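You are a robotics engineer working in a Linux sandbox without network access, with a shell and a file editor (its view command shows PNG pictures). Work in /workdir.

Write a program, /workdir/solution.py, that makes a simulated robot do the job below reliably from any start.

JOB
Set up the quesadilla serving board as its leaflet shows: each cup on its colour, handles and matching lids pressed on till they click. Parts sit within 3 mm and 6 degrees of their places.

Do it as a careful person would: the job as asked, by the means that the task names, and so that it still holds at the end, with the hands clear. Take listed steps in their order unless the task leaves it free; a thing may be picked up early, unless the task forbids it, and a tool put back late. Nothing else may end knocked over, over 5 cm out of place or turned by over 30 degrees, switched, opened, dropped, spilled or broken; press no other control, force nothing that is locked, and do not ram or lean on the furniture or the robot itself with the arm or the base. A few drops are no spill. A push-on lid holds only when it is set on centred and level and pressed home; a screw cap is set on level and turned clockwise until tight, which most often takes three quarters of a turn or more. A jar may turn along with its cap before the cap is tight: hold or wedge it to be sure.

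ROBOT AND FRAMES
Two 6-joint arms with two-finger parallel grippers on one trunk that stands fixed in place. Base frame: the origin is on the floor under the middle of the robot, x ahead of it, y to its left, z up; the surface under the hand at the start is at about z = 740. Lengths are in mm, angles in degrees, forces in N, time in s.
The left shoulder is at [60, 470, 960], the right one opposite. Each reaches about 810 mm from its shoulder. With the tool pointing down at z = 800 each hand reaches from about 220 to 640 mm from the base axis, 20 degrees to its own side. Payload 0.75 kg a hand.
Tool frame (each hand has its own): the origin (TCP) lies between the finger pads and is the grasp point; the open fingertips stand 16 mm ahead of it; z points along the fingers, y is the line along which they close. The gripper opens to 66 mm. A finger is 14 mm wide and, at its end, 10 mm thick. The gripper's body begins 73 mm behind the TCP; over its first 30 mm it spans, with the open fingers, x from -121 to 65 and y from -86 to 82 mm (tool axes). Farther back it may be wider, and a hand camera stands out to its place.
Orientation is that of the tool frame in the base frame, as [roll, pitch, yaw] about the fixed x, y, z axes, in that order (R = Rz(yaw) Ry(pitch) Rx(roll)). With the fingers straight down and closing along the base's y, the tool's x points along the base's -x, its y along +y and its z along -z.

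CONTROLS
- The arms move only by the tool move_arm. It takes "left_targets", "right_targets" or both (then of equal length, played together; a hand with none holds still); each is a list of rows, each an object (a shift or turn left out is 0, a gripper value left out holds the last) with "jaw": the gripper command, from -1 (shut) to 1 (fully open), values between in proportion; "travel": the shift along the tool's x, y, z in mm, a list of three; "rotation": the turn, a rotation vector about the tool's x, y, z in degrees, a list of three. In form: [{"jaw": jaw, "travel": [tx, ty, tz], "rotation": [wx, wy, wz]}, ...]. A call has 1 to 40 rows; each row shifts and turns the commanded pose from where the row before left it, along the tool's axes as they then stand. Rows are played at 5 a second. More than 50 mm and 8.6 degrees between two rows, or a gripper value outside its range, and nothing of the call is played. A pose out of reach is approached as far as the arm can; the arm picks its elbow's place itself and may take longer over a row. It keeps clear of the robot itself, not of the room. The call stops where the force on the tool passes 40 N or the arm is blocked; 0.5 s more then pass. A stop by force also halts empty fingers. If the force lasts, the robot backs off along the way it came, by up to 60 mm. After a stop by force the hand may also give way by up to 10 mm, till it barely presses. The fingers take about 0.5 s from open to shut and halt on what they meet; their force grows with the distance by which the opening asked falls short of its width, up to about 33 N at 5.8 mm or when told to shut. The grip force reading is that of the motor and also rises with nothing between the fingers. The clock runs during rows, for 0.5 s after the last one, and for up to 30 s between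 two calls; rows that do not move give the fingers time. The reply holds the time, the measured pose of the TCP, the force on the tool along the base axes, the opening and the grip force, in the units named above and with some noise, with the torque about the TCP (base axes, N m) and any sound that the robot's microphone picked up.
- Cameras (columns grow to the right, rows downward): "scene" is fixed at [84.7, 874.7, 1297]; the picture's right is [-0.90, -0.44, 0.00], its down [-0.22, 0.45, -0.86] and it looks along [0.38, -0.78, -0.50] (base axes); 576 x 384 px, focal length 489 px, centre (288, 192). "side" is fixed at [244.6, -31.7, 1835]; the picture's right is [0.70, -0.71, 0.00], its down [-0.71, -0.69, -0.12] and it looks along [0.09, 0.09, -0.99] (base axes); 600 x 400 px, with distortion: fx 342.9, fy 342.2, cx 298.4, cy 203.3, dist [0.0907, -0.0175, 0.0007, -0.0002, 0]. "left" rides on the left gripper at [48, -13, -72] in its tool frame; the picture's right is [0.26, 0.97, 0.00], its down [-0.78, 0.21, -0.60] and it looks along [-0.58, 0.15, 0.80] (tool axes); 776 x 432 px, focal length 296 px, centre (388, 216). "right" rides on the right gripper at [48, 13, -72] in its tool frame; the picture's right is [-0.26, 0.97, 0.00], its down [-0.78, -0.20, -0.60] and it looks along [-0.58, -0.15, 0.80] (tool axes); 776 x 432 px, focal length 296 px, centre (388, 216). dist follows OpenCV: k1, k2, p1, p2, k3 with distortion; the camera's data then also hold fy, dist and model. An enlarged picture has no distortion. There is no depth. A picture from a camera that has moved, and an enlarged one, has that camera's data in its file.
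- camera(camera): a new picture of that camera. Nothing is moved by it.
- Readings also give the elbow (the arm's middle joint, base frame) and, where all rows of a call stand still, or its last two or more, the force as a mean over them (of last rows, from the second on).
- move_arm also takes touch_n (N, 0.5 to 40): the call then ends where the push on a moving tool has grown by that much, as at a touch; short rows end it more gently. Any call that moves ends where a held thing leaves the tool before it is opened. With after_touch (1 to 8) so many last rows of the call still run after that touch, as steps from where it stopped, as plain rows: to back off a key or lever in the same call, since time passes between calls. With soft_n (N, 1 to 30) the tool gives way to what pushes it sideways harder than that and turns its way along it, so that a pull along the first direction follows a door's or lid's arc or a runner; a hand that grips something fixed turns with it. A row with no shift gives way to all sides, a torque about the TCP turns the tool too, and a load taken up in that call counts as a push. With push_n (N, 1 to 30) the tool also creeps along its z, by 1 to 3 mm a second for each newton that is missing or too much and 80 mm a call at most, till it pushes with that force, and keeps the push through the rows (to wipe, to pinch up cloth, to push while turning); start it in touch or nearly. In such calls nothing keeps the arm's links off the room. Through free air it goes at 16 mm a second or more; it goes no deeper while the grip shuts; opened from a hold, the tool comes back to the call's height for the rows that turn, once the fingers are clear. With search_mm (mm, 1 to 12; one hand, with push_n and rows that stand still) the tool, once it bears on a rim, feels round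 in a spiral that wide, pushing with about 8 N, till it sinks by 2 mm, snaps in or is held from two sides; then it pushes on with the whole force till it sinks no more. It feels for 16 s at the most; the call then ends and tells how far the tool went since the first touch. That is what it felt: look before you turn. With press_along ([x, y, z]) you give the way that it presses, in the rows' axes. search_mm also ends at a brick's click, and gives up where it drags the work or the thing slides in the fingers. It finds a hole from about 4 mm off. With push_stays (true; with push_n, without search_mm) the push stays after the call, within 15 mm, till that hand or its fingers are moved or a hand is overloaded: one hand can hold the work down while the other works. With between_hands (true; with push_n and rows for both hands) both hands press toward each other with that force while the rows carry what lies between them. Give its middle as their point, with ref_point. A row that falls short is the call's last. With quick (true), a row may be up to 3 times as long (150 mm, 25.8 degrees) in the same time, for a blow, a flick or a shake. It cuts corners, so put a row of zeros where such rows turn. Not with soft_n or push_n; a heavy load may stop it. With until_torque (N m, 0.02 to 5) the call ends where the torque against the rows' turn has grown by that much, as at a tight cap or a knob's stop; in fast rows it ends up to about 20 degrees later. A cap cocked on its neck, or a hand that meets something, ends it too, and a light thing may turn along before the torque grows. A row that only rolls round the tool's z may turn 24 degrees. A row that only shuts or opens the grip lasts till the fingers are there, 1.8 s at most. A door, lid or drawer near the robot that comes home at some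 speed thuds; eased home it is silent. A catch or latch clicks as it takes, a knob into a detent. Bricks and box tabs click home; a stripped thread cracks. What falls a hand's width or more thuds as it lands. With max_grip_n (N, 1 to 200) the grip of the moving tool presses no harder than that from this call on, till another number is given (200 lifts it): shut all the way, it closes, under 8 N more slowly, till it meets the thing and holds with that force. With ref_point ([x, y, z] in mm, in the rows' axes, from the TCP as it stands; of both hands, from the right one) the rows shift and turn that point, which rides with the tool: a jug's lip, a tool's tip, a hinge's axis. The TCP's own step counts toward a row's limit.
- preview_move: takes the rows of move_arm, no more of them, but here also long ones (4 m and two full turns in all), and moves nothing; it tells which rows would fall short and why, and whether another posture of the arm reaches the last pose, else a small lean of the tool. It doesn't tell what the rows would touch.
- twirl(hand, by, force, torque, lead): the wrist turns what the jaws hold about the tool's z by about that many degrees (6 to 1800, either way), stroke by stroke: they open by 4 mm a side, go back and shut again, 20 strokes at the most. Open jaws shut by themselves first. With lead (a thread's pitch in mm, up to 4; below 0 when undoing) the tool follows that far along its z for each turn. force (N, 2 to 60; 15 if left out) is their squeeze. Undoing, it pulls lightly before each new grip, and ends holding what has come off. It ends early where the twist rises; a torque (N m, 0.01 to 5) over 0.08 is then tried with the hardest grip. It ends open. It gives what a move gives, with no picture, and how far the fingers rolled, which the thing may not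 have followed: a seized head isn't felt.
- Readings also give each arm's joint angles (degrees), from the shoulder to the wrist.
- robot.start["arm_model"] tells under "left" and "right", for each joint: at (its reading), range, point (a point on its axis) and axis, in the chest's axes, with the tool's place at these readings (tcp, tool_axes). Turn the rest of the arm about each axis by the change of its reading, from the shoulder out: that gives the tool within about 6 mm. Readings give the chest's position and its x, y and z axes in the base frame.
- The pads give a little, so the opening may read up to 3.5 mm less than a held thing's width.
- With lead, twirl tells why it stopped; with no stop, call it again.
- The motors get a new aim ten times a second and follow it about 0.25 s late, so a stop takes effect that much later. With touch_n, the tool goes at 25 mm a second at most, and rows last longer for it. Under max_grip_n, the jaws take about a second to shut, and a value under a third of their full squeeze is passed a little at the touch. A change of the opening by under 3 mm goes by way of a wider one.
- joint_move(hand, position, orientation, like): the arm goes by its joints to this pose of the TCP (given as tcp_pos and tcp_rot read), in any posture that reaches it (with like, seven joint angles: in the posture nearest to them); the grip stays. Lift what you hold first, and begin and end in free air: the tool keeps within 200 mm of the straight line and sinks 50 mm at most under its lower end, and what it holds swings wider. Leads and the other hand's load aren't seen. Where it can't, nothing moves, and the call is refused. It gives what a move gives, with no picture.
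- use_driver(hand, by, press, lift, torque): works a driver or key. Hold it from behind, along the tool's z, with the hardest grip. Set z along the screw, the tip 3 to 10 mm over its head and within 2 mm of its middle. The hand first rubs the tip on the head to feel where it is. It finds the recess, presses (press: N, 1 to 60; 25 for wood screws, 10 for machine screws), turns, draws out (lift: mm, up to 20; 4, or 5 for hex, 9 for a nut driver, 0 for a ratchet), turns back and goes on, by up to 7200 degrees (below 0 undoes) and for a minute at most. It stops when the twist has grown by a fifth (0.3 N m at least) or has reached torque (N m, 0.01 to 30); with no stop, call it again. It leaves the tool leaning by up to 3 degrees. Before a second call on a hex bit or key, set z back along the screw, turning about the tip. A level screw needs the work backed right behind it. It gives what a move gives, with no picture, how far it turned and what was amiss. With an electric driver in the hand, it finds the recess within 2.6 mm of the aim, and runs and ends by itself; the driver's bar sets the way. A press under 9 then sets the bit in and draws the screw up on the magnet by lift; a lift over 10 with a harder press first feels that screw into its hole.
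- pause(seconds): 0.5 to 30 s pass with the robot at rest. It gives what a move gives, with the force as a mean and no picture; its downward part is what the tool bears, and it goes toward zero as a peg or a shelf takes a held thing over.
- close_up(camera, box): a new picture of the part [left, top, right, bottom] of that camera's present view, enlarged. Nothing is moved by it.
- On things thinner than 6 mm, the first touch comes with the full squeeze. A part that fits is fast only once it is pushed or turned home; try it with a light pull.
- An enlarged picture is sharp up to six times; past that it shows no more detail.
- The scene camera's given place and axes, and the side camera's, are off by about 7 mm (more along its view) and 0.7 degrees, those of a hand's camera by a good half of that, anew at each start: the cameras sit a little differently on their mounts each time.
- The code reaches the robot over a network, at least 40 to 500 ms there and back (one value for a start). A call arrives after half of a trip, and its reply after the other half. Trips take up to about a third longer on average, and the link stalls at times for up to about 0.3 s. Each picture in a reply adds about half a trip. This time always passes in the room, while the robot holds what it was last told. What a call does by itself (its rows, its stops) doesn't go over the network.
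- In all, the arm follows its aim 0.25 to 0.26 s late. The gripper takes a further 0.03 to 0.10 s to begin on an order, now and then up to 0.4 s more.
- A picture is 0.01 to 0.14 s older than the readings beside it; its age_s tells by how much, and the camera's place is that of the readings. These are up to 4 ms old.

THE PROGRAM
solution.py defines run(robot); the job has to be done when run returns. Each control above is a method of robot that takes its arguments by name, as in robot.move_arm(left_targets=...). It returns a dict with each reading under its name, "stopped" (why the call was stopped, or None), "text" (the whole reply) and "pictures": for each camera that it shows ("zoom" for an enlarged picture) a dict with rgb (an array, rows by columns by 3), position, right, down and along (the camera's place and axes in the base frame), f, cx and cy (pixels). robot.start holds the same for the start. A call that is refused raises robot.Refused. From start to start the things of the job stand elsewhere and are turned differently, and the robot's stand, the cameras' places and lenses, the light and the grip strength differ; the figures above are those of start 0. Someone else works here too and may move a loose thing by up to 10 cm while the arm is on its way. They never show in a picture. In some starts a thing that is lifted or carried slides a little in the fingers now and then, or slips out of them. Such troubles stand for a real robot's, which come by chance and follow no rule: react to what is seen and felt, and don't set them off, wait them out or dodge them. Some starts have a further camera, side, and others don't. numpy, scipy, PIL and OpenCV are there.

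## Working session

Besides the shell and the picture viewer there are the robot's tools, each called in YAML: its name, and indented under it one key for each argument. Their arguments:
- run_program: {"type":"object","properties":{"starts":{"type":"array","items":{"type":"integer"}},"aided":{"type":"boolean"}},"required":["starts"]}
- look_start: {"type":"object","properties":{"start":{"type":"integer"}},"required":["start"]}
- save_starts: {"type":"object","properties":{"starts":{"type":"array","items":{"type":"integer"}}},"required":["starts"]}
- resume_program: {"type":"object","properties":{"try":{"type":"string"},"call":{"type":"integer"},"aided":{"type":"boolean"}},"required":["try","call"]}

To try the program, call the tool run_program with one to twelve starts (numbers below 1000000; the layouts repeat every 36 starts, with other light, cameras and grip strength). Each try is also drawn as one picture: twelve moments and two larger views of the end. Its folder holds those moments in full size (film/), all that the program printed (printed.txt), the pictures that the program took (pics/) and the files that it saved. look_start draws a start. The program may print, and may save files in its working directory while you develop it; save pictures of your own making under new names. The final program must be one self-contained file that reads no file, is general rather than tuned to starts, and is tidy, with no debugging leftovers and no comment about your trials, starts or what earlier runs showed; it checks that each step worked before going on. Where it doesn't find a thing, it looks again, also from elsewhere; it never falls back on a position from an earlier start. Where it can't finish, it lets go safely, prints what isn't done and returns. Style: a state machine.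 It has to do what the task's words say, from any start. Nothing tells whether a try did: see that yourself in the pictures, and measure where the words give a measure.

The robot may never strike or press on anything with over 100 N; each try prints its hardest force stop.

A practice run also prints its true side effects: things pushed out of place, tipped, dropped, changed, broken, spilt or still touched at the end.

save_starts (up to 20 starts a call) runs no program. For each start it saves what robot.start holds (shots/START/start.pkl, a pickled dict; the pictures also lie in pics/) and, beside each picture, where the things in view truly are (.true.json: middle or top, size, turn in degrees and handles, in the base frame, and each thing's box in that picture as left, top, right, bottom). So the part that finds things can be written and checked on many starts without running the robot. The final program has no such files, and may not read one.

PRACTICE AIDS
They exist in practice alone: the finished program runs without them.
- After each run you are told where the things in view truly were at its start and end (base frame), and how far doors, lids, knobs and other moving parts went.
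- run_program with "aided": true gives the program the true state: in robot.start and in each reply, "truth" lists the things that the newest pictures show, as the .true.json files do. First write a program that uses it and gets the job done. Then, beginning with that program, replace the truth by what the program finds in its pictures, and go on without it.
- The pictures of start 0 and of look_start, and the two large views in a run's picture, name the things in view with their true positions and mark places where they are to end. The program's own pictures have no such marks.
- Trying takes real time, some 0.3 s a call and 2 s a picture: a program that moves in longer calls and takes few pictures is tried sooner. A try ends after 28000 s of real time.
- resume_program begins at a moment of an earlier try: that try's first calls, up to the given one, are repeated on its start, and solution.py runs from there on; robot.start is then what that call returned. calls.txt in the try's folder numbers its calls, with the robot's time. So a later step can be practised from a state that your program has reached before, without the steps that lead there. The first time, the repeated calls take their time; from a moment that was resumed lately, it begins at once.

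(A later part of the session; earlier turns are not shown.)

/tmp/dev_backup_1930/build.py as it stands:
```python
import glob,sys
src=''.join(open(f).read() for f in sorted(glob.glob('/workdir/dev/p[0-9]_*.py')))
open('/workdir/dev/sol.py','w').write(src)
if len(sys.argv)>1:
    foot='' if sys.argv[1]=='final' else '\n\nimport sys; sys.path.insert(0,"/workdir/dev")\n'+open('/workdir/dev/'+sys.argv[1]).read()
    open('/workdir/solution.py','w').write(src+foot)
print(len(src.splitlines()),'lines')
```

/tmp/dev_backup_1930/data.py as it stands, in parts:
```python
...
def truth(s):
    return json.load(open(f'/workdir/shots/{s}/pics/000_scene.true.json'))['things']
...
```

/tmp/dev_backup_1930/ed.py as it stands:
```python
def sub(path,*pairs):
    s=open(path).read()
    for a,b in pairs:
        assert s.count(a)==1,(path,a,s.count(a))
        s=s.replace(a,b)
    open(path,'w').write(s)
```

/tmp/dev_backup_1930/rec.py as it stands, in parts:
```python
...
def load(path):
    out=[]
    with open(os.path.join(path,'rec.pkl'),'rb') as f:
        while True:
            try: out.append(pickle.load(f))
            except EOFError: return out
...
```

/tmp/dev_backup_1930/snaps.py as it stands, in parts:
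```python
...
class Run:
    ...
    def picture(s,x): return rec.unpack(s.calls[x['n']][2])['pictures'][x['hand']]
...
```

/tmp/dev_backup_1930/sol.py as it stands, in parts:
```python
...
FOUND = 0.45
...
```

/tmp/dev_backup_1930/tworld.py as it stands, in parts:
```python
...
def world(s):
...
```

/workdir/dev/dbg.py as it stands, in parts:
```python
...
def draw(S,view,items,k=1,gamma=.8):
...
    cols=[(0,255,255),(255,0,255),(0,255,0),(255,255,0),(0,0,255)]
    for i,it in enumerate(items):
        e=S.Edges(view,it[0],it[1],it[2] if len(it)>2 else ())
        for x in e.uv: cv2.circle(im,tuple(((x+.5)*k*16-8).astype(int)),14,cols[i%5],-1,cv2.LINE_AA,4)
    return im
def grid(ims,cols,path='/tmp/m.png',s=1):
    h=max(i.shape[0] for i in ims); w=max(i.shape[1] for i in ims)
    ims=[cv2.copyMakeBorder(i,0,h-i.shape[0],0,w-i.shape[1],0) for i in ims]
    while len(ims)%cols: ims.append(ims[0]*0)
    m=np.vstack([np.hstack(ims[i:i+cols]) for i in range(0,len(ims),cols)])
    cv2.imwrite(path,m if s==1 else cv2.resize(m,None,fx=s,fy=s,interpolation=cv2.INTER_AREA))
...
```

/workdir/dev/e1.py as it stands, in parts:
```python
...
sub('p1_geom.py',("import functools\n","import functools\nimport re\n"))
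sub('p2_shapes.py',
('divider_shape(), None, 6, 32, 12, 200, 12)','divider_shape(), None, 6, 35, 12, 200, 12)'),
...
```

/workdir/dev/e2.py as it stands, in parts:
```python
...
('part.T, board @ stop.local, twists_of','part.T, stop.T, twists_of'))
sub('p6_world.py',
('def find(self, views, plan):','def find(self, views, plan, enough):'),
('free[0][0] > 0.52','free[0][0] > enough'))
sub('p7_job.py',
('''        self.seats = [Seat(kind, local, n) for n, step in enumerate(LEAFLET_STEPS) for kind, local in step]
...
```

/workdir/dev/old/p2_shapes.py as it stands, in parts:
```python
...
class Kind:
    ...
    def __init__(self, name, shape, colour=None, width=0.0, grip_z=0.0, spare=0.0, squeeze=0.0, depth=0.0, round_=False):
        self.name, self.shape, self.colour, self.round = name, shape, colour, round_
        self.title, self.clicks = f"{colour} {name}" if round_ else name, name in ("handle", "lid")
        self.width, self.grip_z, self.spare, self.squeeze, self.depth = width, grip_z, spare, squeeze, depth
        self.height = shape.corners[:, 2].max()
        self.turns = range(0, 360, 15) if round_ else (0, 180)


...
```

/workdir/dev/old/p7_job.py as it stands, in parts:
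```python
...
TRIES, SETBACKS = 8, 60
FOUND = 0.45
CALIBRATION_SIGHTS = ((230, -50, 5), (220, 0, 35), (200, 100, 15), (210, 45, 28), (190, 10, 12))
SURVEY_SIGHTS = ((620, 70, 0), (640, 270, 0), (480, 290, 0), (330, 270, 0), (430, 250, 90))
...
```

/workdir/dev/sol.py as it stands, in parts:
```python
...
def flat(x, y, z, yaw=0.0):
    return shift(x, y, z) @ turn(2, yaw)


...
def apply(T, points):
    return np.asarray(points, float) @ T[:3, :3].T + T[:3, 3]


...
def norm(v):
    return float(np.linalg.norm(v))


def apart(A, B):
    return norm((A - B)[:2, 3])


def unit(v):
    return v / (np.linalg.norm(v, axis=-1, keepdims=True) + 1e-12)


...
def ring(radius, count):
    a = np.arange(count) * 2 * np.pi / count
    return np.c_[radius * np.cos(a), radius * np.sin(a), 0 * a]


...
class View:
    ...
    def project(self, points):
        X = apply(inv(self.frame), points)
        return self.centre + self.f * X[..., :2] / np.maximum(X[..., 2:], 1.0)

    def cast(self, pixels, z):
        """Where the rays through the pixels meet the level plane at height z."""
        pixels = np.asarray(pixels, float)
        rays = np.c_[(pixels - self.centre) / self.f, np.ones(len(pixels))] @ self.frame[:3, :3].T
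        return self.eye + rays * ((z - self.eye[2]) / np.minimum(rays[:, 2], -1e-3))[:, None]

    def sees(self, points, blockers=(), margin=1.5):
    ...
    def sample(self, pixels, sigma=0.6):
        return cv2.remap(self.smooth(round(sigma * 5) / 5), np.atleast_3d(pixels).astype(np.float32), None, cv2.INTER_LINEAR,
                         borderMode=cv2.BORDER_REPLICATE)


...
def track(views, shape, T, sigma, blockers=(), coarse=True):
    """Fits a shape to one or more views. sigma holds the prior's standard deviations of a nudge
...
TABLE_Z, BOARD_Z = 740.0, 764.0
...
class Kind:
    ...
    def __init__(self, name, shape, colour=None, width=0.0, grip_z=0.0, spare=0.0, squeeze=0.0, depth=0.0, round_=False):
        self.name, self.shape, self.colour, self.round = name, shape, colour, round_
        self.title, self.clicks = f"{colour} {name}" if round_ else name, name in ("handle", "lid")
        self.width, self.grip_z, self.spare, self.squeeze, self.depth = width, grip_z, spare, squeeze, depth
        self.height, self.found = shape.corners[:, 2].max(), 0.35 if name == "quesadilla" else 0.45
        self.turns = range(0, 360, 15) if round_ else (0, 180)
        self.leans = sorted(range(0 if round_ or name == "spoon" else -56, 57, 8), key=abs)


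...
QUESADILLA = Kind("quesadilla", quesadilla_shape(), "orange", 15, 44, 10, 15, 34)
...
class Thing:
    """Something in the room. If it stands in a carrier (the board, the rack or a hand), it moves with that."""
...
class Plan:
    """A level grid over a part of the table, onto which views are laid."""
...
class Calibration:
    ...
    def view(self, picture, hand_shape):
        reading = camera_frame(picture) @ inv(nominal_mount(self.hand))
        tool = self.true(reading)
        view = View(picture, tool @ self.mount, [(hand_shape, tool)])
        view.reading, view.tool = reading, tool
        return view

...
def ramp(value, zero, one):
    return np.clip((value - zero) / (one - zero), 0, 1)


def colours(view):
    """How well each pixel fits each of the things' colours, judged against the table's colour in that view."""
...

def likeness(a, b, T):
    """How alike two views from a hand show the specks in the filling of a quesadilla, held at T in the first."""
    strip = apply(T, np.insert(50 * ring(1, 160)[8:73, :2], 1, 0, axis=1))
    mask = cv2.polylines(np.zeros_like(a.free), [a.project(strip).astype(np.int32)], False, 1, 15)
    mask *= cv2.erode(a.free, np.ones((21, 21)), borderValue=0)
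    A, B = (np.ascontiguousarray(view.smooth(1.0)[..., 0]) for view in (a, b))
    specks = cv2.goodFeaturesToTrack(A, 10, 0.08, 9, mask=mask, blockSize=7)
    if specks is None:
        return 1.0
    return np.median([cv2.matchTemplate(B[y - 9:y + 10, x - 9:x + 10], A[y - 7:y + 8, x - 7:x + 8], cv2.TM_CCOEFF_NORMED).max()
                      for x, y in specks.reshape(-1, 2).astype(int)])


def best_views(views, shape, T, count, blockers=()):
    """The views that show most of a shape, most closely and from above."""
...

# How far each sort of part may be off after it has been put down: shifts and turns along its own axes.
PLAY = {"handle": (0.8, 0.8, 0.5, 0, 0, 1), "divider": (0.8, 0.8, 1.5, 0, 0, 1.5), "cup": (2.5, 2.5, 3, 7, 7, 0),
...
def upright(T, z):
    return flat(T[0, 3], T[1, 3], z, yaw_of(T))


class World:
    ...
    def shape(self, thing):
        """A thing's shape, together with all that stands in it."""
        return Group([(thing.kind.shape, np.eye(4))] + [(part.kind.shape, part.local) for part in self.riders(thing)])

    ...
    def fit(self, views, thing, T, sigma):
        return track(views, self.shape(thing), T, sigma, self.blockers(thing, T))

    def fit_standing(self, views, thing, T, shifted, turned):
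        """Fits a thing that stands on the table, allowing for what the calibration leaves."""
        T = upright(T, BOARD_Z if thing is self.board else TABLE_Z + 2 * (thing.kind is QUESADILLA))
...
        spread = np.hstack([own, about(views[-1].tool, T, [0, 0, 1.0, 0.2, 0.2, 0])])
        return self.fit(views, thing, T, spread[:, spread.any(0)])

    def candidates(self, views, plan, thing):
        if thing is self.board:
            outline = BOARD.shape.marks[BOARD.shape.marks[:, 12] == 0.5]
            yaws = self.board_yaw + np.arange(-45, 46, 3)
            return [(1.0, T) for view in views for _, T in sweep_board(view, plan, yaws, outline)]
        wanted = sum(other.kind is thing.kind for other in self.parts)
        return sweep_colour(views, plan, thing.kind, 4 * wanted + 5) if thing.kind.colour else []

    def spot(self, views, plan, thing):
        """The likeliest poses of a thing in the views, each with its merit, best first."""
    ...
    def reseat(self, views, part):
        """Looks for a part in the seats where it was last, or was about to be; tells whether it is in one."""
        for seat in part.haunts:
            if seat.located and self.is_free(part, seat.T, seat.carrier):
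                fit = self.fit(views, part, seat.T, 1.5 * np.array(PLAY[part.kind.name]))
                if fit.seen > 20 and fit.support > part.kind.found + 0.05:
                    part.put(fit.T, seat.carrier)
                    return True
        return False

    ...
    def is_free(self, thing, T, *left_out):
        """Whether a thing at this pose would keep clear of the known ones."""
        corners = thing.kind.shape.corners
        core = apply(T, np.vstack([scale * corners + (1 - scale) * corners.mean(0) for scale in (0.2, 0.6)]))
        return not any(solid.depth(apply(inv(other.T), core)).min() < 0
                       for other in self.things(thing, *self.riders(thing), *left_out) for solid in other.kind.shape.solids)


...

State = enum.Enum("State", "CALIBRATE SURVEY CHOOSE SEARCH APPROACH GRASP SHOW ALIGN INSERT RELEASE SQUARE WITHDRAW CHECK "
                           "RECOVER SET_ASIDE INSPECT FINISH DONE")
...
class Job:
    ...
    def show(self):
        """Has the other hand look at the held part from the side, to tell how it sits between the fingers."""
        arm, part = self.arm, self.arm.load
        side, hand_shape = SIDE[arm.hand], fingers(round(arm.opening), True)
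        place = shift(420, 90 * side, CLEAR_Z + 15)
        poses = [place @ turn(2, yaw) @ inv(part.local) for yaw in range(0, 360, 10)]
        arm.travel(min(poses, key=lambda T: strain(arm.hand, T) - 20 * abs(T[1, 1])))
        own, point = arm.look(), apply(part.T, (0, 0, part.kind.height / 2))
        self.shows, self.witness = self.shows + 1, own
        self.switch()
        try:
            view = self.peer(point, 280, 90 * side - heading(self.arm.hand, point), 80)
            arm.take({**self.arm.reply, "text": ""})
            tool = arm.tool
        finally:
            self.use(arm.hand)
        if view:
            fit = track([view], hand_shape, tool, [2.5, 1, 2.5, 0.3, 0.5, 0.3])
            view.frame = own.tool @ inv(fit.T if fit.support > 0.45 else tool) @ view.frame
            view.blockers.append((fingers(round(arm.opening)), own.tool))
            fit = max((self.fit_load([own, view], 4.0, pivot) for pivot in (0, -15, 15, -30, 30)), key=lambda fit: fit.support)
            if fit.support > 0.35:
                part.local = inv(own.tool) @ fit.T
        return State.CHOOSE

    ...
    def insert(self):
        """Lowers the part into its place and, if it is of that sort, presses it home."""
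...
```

View /workdir/runs/021_start11/film.png

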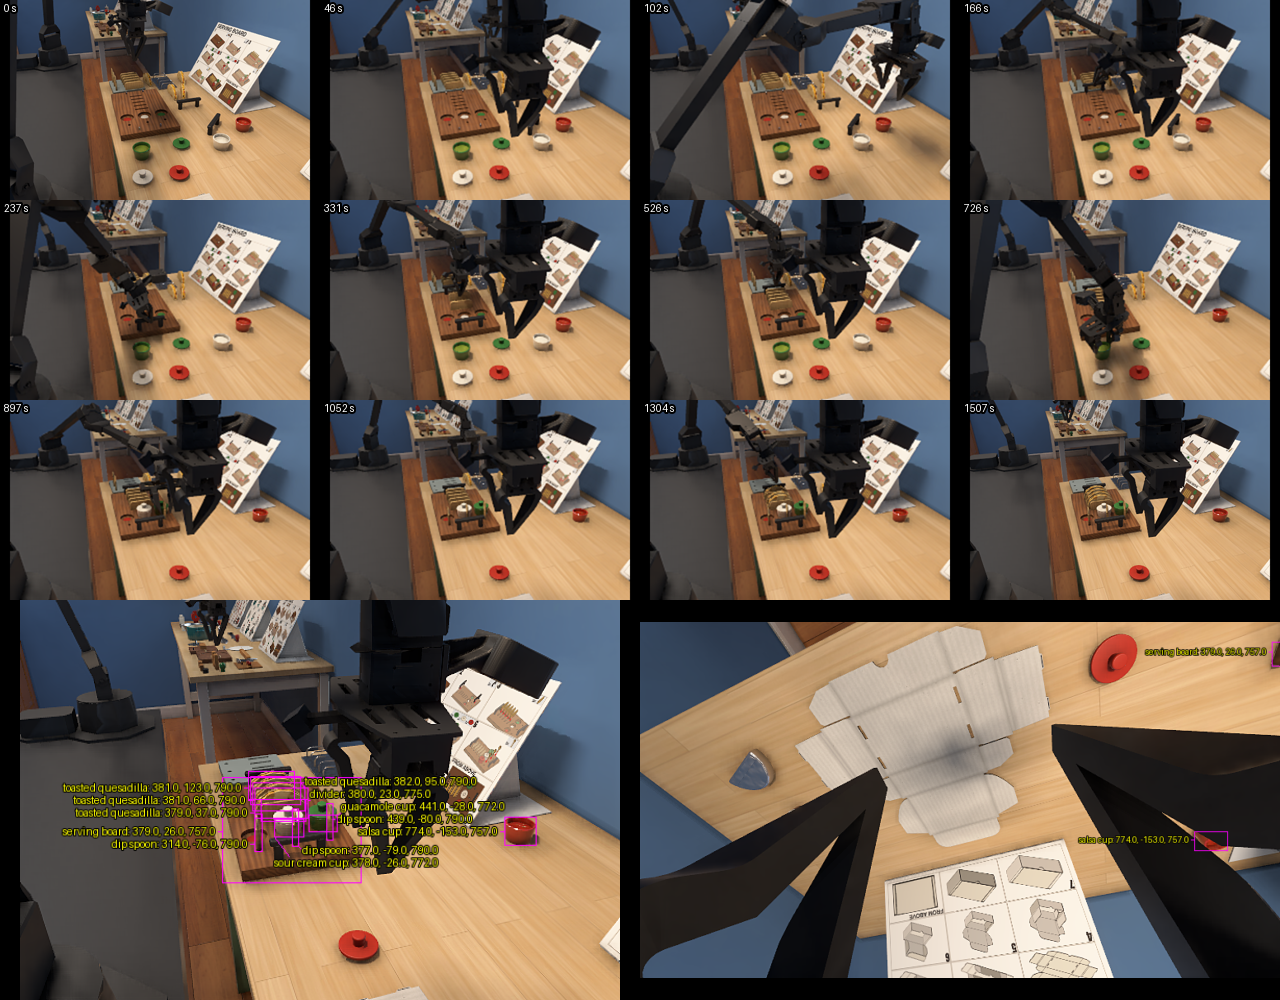

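```bash
cd /workdir/dev; cat dbg.py; cat > t10.py <<'E'
import sys,numpy as np, sol as S, snaps, cv2, dbg
from sol import *
R=snaps.Run('/workdir/runs/021_start12'); ims=[]
for n,(x,y,yaw) in ((54,(685,163,79)),(63,(685,163,79)),(56,(625,-68,98)),(63,(625,-68,98)),(815,(402,429,89)),(813,(402,429,89))):
    s=min(R.snaps,key=lambda s:abs(s['n']-n)); v=R.view(s); T=flat(x,y,741,yaw)
    c=v.project(apply(T,(0,0,25))).astype(int); im=cv2.copyMakeBorder(R.picture(s)['rgb'][...,::-1],120,120,120,120,0)
    c=np.clip(c,0,(775,431)); cr=im[c[1]+20:c[1]+220,c[0]+20:c[0]+220]
    o=cv2.copyMakeBorder((colours(v)['orange'].astype('f4')*255).astype('u1'),120,120,120,120,0)[c[1]+20:c[1]+220,c[0]+20:c[0]+220]
    ims.append(np.hstack([cr,cv2.cvtColor(o,cv2.COLOR_GRAY2BGR)]))
dbg.grid(ims,2,s=1.9)
E
python t10.py
```

```text
import numpy as np, cv2
def draw(S,view,items,k=1,gamma=.8):
    im=(np.clip(rgb_of(view)[...,::-1]*.8,0,1)**gamma*255).astype('u1'); im=cv2.resize(im,None,fx=k,fy=k).copy()
    cols=[(0,255,255),(255,0,255),(0,255,0),(255,255,0),(0,0,255)]
    for i,it in enumerate(items):
        e=S.Edges(view,it[0],it[1],it[2] if len(it)>2 else ())
        for x in e.uv: cv2.circle(im,tuple(((x+.5)*k*16-8).astype(int)),14,cols[i%5],-1,cv2.LINE_AA,4)
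    return im
def grid(ims,cols,path='/tmp/m.png',s=1):
    h=max(i.shape[0] for i in ims); w=max(i.shape[1] for i in ims)
    ims=[cv2.copyMakeBorder(i,0,h-i.shape[0],0,w-i.shape[1],0) for i in ims]
    while len(ims)%cols: ims.append(ims[0]*0)
    m=np.vstack([np.hstack(ims[i:i+cols]) for i in range(0,len(ims),cols)])
    cv2.imwrite(path,m if s==1 else cv2.resize(m,None,fx=s,fy=s,interpolation=cv2.INTER_AREA))
def agree(S,view,shape,T,blockers=(),k=1):
    from fitdim import measure
    im=draw(S,view,[],k); e=S.Edges(view,shape,T,blockers); f,w=measure(e,3,1.0); a=w/np.maximum(e.weight,1e-6)/(1+(f/1.35)**2)**2
    for x,q,ww in zip(e.uv,a,e.weight):
        if ww>.15: cv2.circle(im,tuple(((x+.5)*k*16-8).astype(int)),int(12+14*ww),(0,255,0) if q>.6 else (0,255,255) if q>.25 else (255,0,255),-1,cv2.LINE_AA,4)
    return im

def rgb_of(view):
    F=view.features; a,b=np.exp(F[...,1]/.7),np.exp(-F[...,2]/.7); L=(F[...,0]/2)**2-.01
    g=(L+.06)/(.3*a+.59+.11*b); return np.dstack([a*g,g,b*g])-.06
```

View /tmp/m.png

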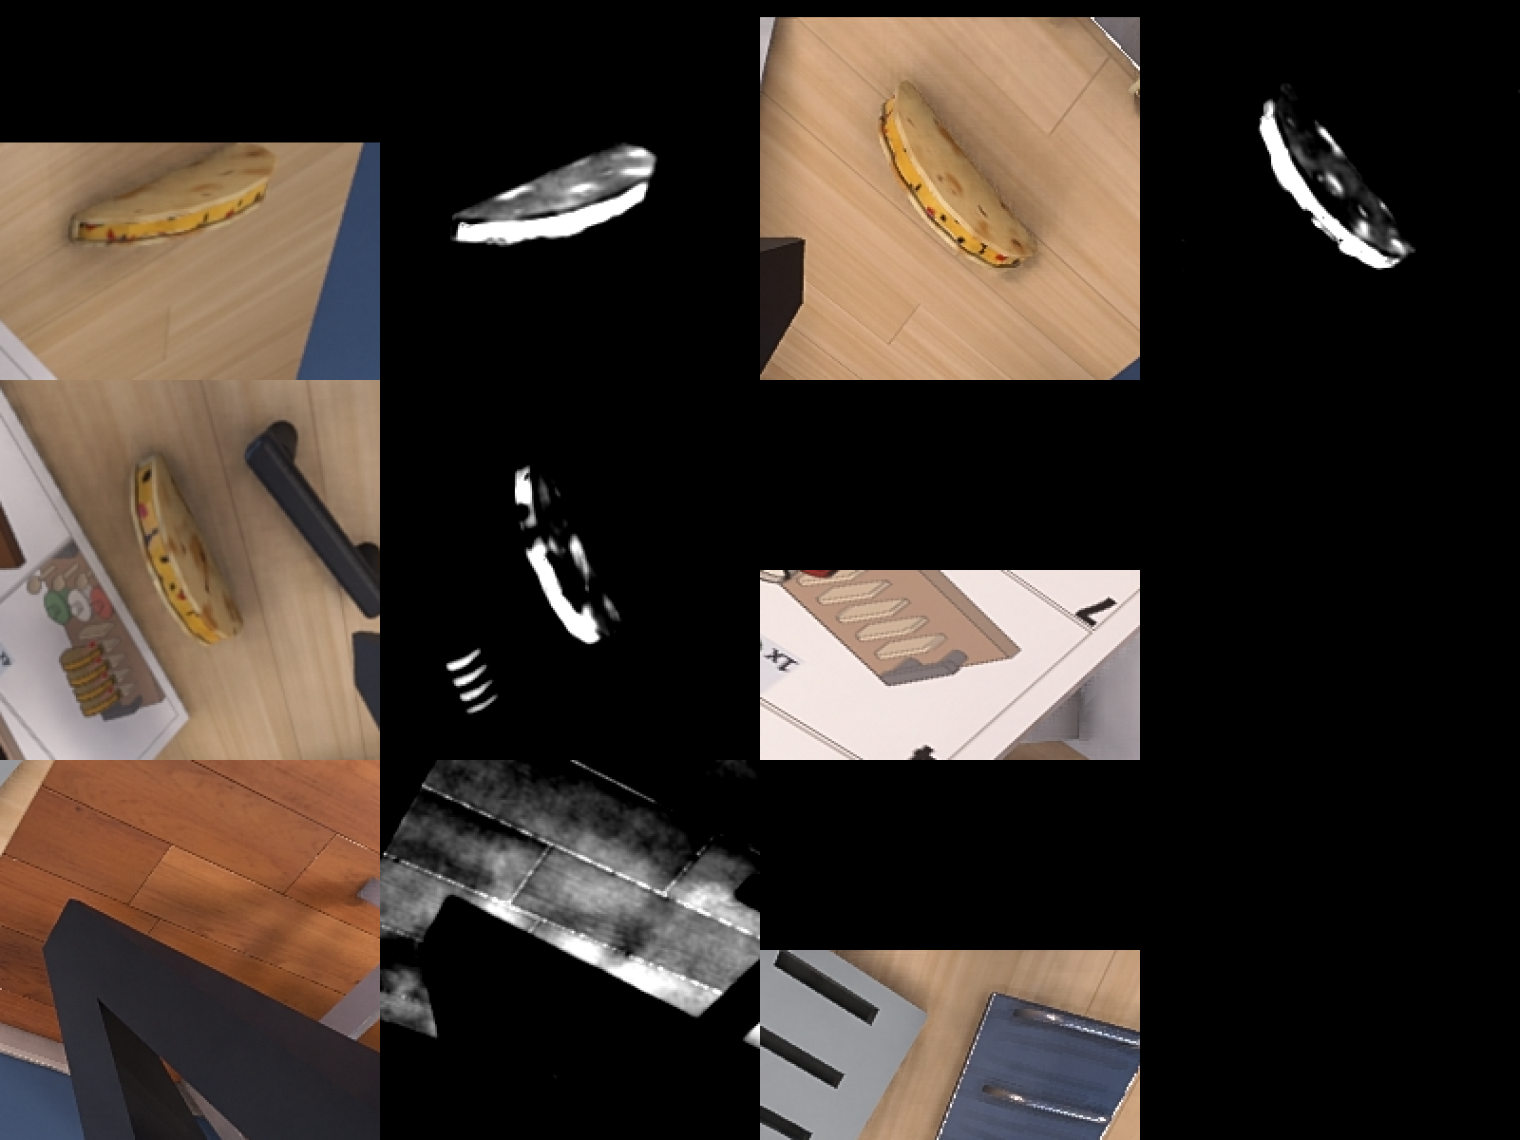

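```bash
cd /workdir/dev; cat > t11.py <<'E'
"collects quesadilla candidates with truth, for judging merits"
import sys,glob,numpy as np, sol as S, snaps, pickle, data
from sol import *
def things(t): return t['things'] if isinstance(t,dict) else t
ARC=np.insert(ring(1,80)[2:39,:2],1,0,axis=1)
def stripe(view,T,blockers=(),off=6.8):
    P=apply(T,ARC*(51.6,0,50.3)); N=ARC@T[:3,:3].T
    ok=((unit(view.eye-P)*N).sum(1)>.25)&view.sees(P,blockers)
    if ok.sum()<6: return 0,0
    Y=[view.sample(view.project(P[ok]+y*T[:3,1])[None])[0][:,2] for y in (-off,-2,0,2,off)]
    c=np.max(Y[1:4],0)-np.maximum(Y[0],Y[4])
    return ramp(c,.03,.12).mean(),np.median(c)
rows=[]
for path in sys.argv[1:]:
    R=snaps.Run(path); st=int(path.split('start')[1]); tr=data.truth(st); b=[t for t in tr if 'board' in t['name']][0]
    first=[x for x in R.snaps if x['state']!='CALIBRATE']
    if not first: continue
    B=first[0]['things'][0][1]; F=(B[:3,3]-b['centre'])[:2]
    sets=[([x for x in R.snaps if x['state']=='CALIBRATE'],Plan(220,780,B[1,3]-540,B[1,3]+440,3.),first[0])]
    se=[x for x in R.snaps if x['state']=='SEARCH']
    for a,c in list(zip(se,se[1:])):
        if c['n']-a['n']==2 and len(sets)<22:
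            v=R.view(c); x,y=v.cast([v.centre+(0,-70)],740)[0,:2]; sets.append(([a,c],Plan(max(x-260,200),min(x+260,780),y-260,y+260,3.),c))
    for xs,plan,x in sets:
        views=[R.view(s) for s in xs]; W,allt=R.world(x)
        Q=[t['centre'] for s in xs for t in (things(s['truth']) if s['truth'] else tr) if 'quesa' in t['name']]; Q=np.array(Q+[[0,0,0]])[:,:2]+F
        for t in allt:
            if t.kind is QUESADILLA and t.where!='board': t.carrier=t.local=None
        th=allt[-1] if allt[-1].local is None else Thing(QUESADILLA); seen=[]
        for score,T in W.candidates(views,plan,th):
            if not(score>.1 and W.is_free(th,T)): continue
            near=best_views(views,W.shape(th),T,2)
            fits=[(v,W.fit_standing([v],th,T,5,5)) for v in near]; fits=[f for f in fits if f[1].seen>15]
            if not fits: continue
            d=np.linalg.norm(Q-fits[0][1].T[:2,3],axis=1); agreed=len(fits)==2 and apart(fits[0][1].T,fits[1][1].T)<8
            rows.append((path[-11:],x['n'],*fits[0][1].T[:2,3].round(),d.min().round(),round(score,2),agreed,[round(f.support,2) for v,f in fits],[round(stripe(v,f.T)[0],2) for v,f in fits],[round(stripe(v,fits[0][1].T)[0],2) for v,f in fits]))
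pickle.dump(rows,open('/tmp/t11_%s.pkl'%sys.argv[1][-11:].replace('/',''),'wb'))
E
rm -f /tmp/t11_*; R=/workdir/runs; (OMP_NUM_THREADS=1 python t11.py $R/021_start12 $R/021_start10 $R/021_start18 $R/021_start19 $R/020_start0 $R/018_start1 $R/018_start9 &  OMP_NUM_THREADS=1 python t11.py $R/020_start16 $R/021_start11 $R/021_start8 $R/020_start17 $R/020_start7 $R/019_start3 $R/019_start15 ; wait); python - <<'E'
import pickle,glob,numpy as np
rows=[r for f in glob.glob('/tmp/t11_*') for r in pickle.load(open(f,'rb'))]
def old(r): return np.mean(r[7])*min(1,.5+r[5])*(1 if r[6] else .8)
def new(r): return np.mean(r[8])
for name,sel in (('true',lambda r:r[4]<13),('near',lambda r:13<=r[4]<45),('false',lambda r:r[4]>=45)):
    a=[r for r in rows if sel(r)]; print(name,len(a),'old',np.percentile([old(r) for r in a],[0,5,25,50,75,95,100]).round(2),'stripe',np.percentile([new(r) for r in a],[0,5,25,50,75,95,100]).round(2))
    for r in sorted(a,key=new,reverse=name!='true')[:12]: print('   ',*[str(x).replace('np.float32','').replace('np.float64','') for x in r])
E
```

```text
true 101 old [0.13 0.24 0.36 0.46 0.55 0.68 0.79] stripe [0.15 0.47 0.74 0.86 0.93 0.98 1.  ]
    020_start16 59 556.0 241.0 11.0 0.2 False [0.24] [(0.15)] [(0.15)]
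    /019_start3 638 587.0 66.0 5.0 0.27 False [0.26] [(0.22)] [(0.22)]
    021_start11 549 644.0 269.0 11.0 0.32 False [0.23] [(0.28)] [(0.28)]
    /019_start3 814 585.0 65.0 5.0 0.41 False [0.46] [(0.37)] [(0.37)]
    /021_start8 59 586.0 283.0 12.0 0.5 False [0.34] [(0.47)] [(0.47)]
    /019_start3 656 577.0 63.0 11.0 0.27 False [0.41] [(0.47)] [(0.47)]
    /019_start3 814 589.0 65.0 5.0 0.27 False [0.39] [(0.53)] [(0.53)]
    /019_start3 59 594.0 69.0 11.0 0.38 True [0.35, 0.36] [(0.49), (0.62)] [(0.49), (0.44)]
    019_start15 57 664.0 260.0 5.0 0.49 True [0.37, 0.43] [(0.86), (0.27)] [(0.86), (0.4)]
    020_start16 768 663.0 328.0 12.0 0.38 False [0.31, 0.39] [(0.55), (0.66)] [(0.55), (0.29)]
    /019_start3 717 663.0 225.0 1.0 0.48 False [0.45] [(0.62)] [(0.62)]
    020_start16 57 681.0 322.0 6.0 0.44 True [0.46, 0.47] [(0.71), (0.58)] [(0.71), (0.47)]
near 172 old [0.09 0.11 0.17 0.22 0.29 0.41 0.53] stripe [0.   0.01 0.28 0.51 0.65 0.76 0.89]
    /021_start8 59 581.0 315.0 18.0 0.33 False [0.5, 0.72] [(0.79), (1.0)] [(0.79), (0.48)]
    020_start16 768 689.0 318.0 16.0 0.26 False [0.47] [(0.89)] [(0.89)]
    020_start16 57 537.0 231.0 16.0 0.42 False [0.45, 0.56] [(0.75), (0.95)] [(0.75), (0.15)]
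    021_start11 57 481.0 328.0 17.0 0.37 False [0.5, 0.5] [(0.77), (0.93)] [(0.77), (0.32)]
    021_start11 57 547.0 122.0 17.0 0.42 True [0.38, 0.39] [(0.74), (0.85)] [(0.74), (0.68)]
    021_start11 549 484.0 294.0 17.0 0.62 True [0.48, 0.58] [(0.76), (0.83)] [(0.76), (0.62)]
    019_start15 59 660.0 242.0 14.0 0.71 True [0.3, 0.29] [(0.75), (0.8)] [(0.75), (0.64)]
    /019_start3 717 529.0 172.0 14.0 0.41 False [0.46] [(0.77)] [(0.77)]
    /021_start8 57 625.0 284.0 27.0 0.4 False [0.44, 0.52] [(0.57), (0.96)] [(0.57), (0.19)]
    020_start16 744 699.0 312.0 28.0 0.28 False [0.28, 0.6] [(0.52), (1.0)] [(0.52), (0.32)]
    /021_start8 59 614.0 433.0 18.0 0.41 False [0.35] [(0.75)] [(0.75)]
    020_start17 57 574.0 87.0 15.0 0.45 True [0.41, 0.4] [(0.74), (0.76)] [(0.74), (0.86)]
false 387 old [0.04 0.08 0.12 0.15 0.19 0.25 0.42] stripe [0.   0.   0.   0.05 0.21 0.46 0.66]
    020_start17 57 461.0 341.0 58.0 0.4 False [0.37, 0.51] [(0.64), (0.69)] [(0.64), (0.59)]
    021_start11 549 476.0 356.0 45.0 0.35 False [0.35, 0.49] [(0.54), (0.67)] [(0.54), (0.68)]
    021_start11 348 541.0 89.0 50.0 0.35 False [0.32] [(0.6)] [(0.6)]
    020_start16 57 630.0 333.0 46.0 0.28 True [0.32, 0.38] [(0.64), (0.55)] [(0.64), (0.4)]
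    021_start11 549 485.0 265.0 47.0 0.4 False [0.39, 0.42] [(0.53), (0.63)] [(0.53), (0.55)]
    019_start15 59 632.0 132.0 46.0 0.46 True [0.32, 0.37] [(0.53), (0.61)] [(0.53), (0.35)]
    020_start17 57 565.0 118.0 47.0 0.33 True [0.28, 0.41] [(0.48), (0.65)] [(0.48), (0.41)]
    020_start16 758 626.0 330.0 49.0 0.5 False [0.32] [(0.56)] [(0.56)]
    021_start11 348 536.0 76.0 65.0 0.32 False [0.22] [(0.56)] [(0.56)]
    019_start15 57 641.0 211.0 48.0 0.34 False [0.26, 0.27] [(0.53), (0.54)] [(0.53), (0.45)]
    020_start16 57 508.0 328.0 46.0 0.46 True [0.43, 0.38] [(0.5), (0.53)] [(0.5), (0.5)]
    020_start16 744 626.0 335.0 50.0 0.28 False [0.28, 0.35] [(0.41), (0.62)] [(0.41), (0.12)]Traceback (most recent call last):
  File "/workdir/dev/t11.py", line 15, in <module>
    R=snaps.Run(path); st=int(path.split('start')[1]); tr=data.truth(st); b=[t for t in tr if 'board' in t['name']][0]
  File "/workdir/dev/snaps.py", line 11, in __init__
    s.calls=[c for c in rec.load(path) if not isinstance(c[2],str)]; s.by={x['n']:x for x in s.snaps}
                        ~~~~~~~~^^^^^^
  File "/workdir/dev/rec.py", line 21, in load
    with open(os.path.join(path,'rec.pkl'),'rb') as f:
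         ~~~~^^^^^^^^^^^^^^^^^^^^^^^^^^^^^^^^^^^
FileNotFoundError: [Errno 2] No such file or directory: '/workdir/runs/018_start1/rec.pkl'
```

```bash
cd /workdir/dev; cat > e.py <<'E'
from ed import sub
sub('p3_seeing.py',
("def likeness(a, b, T):",'''ARCH = np.insert(ring(1, 80)[2:39, :2], 1, 0, axis=1)


def stripe(views, T, blockers):
    """For each seen point along the filling of a quesadilla at T: how clearly it is yellower than the tortillas."""
    points, found = apply(T, ARCH * (51.6, 0, 50.3)), []
    for view in views:
        seen = points[((unit(view.eye - points) * (ARCH @ T[:3, :3].T)).sum(1) > 0.25) & view.sees(points, blockers)]
        if len(seen):
            yellow = view.sample(view.project(seen + np.multiply.outer([-6.8, -2, 0, 2, 6.8], T[:3, 1])[:, None]))[..., 2]
            found += list(ramp(yellow[1:4].max(0) - yellow[[0, 4]].max(0), 0.03, 0.12))
    return found


def likeness(a, b, T):'''),
("    strip = apply(T, np.insert(50 * ring(1, 160)[8:73, :2], 1, 0, axis=1))\n    mask = cv2.polylines(np.zeros_like(a.free), [a.project(strip).astype(np.int32)], False, 1, 15)",
 "    mask = cv2.polylines(np.zeros_like(a.free), [a.project(apply(T, 50 * ARCH[2:-2])).astype(np.int32)], False, 1, 15)"))
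sub('p6_world.py',
("        return track(views, self.shape(thing), T, sigma, self.blockers(thing, T))",'''        """Fits a thing. A quesadilla's outline hardly shows against the table, so its filling counts as much."""
        blockers = self.blockers(thing, T)
        fit = track(views, self.shape(thing), T, sigma, blockers)
        filling = stripe(views, fit.T, blockers) if thing.kind is QUESADILLA else []
        if len(filling) > 5:
            fit.support = (fit.support + np.mean(filling)) / 2
        return fit'''),
('''        T = upright(T, BOARD_Z if thing is self.board else TABLE_Z + 2 * (thing.kind is QUESADILLA))
        own = np.diag([shifted, shifted, 0.8 * (thing.kind is QUESADILLA), 0, 0, 0 if thing.kind.round else turned])
''','''        vague = thing.kind is QUESADILLA
        T = upright(T, BOARD_Z if thing is self.board else TABLE_Z + 2 * vague)
        own = np.diag([shifted * (1 + 0.8 * vague), shifted, 0.8 * vague, 0, 0, 0 if thing.kind.round else turned])
'''),
("part.kind.found + 0.05","FOUND + 0.05"),("# How far each sort","FOUND = 0.45\n# How far each sort"))
sub('p2_shapes.py',("        self.height, self.found = shape.corners[:, 2].max(), 0.35 if name == \"quesadilla\" else 0.45\n","        self.height = shape.corners[:, 2].max()\n"))
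s=open('p7_job.py').read()
for k in ('thing','cup','part'): s=s.replace(k+'.kind.found','FOUND')
s=s.replace('fit.support > 0.45 else','fit.support > FOUND else'); open('p7_job.py','w').write(s)
E
python e.py; python build.py x1.py; cat > t11.py <<'E'
"merits of true and false quesadilla candidates"
import sys,glob,numpy as np, sol as S, snaps, pickle, data
from sol import *
def things(t): return t['things'] if isinstance(t,dict) else t
for path in sys.argv[1:]:
    R=snaps.Run(path); st=int(path.split('start')[1]); tr=data.truth(st); b=[t for t in tr if 'board' in t['name']][0]
    first=[x for x in R.snaps if x['state']!='CALIBRATE']
    B=first[0]['things'][0][1]; F=(B[:3,3]-b['centre'])[:2]
    sets=[([x for x in R.snaps if x['state']=='CALIBRATE'],Plan(220,780,B[1,3]-540,B[1,3]+440,3.),first[0])]
    se=[x for x in R.snaps if x['state']=='SEARCH']
    for a,c in list(zip(se,se[1:])):
        if c['n']-a['n']==2 and len(sets)<22:
            v=R.view(c); x,y=v.cast([v.centre+(0,-70)],740)[0,:2]; sets.append(([a,c],Plan(max(x-260,200),min(x+260,780),y-260,y+260,3.),c))
    out=[]
    for xs,plan,x in sets:
        views=[R.view(s) for s in xs]; W,allt=R.world(x)
        Q=np.array(sorted({tuple(t['centre'][:2]) for s in xs for t in (things(s['truth']) if s['truth'] else tr) if 'quesa' in t['name'] and t['centre'][2]<780})+[(0,0)])+F
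        for t in allt:
            if t.kind is QUESADILLA and t.where!='board': t.carrier=t.local=None
        sp=W.spot(views,plan,Thing(QUESADILLA)); D=np.array([np.linalg.norm(Q-T[:2,3],axis=1) for m,T in sp]).reshape(-1,len(Q)); M=np.array([m for m,T in sp])
        t=['%.2f/%d'%(M[D[:,i]<30].max(),D[D[:,i]<30,i][0]) if (D[:,i]<30).any() else '-' for i in range(len(Q)-1) if len(xs)>2 or np.abs(Q[i]-(plan.x.mean(),plan.y.mean())).max()<170]
        f=M[D.min(1)>=55].max(initial=0)
        if t or f>.3: out.append('%s f%.2f'%(' '.join(t),f))
    print(path[-11:],' | '.join(out),flush=True)
E
R=/workdir/runs; (OMP_NUM_THREADS=1 python t11.py $R/021_start12 $R/021_start10 $R/021_start18 $R/021_start19 $R/020_start0 $R/019_start15 &  OMP_NUM_THREADS=1 python t11.py $R/020_start16 $R/021_start11 $R/021_start8 $R/020_start17 $R/020_start7 $R/019_start3  ; wait)
```

```text
1904 lines
020_start16 0.83/3 0.74/1 0.71/5 0.52/6 f0.35 | - 0.59/8 - 0.72/5 f0.13 | 0.71/5 f0.12 | 0.51/3 f0.16 | 0.61/7 f0.23 | 0.70/6 f0.13 |  f0.47
021_start12 0.68/2 0.75/0 0.68/2 0.69/3 f0.15 | 0.40/6 0.60/3 f0.31 | 0.52/2 - 0.67/5 f0.67 | 0.22/14 0.60/9 f0.30 | 0.53/1 - 0.66/5 f0.57 | 0.70/0 f0.33 | 0.73/2 0.55/1 f0.32 |  f0.60 | 0.70/1 f0.20
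021_start10 0.75/4 0.79/2 0.73/4 0.62/1 f0.31
021_start11 0.83/1 0.73/2 0.74/0 0.77/0 f0.31 | 0.83/3 0.58/1 f0.30
021_start18 0.82/0 0.77/0 0.75/0 0.71/1 f0.30
/021_start8 0.72/1 0.69/2 0.74/2 0.60/2 f0.12 | 0.62/2 0.54/2 0.87/2 0.68/6 f0.00
020_start17 0.79/2 0.75/1 0.75/0 0.76/2 f0.40
021_start19 0.72/2 0.80/2 0.69/2 0.68/1 f0.14 | 0.67/0 f0.00 | 0.68/0 f0.22 | 0.69/0 f0.23
/020_start7 0.78/0 0.79/5 0.75/4 0.72/1 f0.36
/020_start0 0.80/0 0.70/0 0.70/0 0.69/0 f0.14 | 0.77/2 0.81/1 0.58/1 f0.14
019_start15 0.84/2 0.66/2 0.75/1 0.60/2 f0.18 | 0.62/2 0.76/2 0.77/1 0.70/3 f0.00
/019_start3 0.77/0 0.74/0 0.59/2 0.69/1 f0.29 | 0.61/2 0.72/2 0.62/2 0.11/25 f0.14 | 0.65/1 f0.19 | 0.63/1 0.26/10 f0.29 | 0.65/1 0.51/1 f0.27 | 0.60/1 f0.28
```

```bash
cd /workdir/dev; cat > t10.py <<'E'
import sys,numpy as np, sol as S, snaps, cv2, dbg
from sol import *
R=snaps.Run('/workdir/runs/021_start12'); ims=[]
for n in (63,815):
    xs=[R.by[n-2],R.by[n]]; views=[R.view(s) for s in xs]; W,allt=R.world(xs[1]); v=views[1]; x,y=v.cast([v.centre+(0,-70)],740)[0,:2]
    for t in allt:
        if t.kind is QUESADILLA and t.where!='board': t.carrier=t.local=None
    sp=W.spot(views,Plan(max(x-260,200),min(x+260,780),y-260,y+260,3.),Thing(QUESADILLA))[:4]
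    print([(round(m,2),T[:2,3].round()) for m,T in sp])
    ims+=[dbg.draw(S,v,[(QUESADILLA.shape,T) for m,T in sp]) for v in views]
dbg.grid(ims,2)
E
python t10.py
```

```text
[(np.float32(0.67), array([684., 166.])), (np.float32(0.67), array([611.,  18.])), (np.float32(0.65), array([683., 161.])), (np.float32(0.64), array([617., -14.]))]
[(np.float64(0.6), array([402., 421.])), (np.float32(0.5), array([684., 161.])), (np.float64(0.44), array([403., 456.])), (np.float64(0.42), array([403., 491.]))]
```

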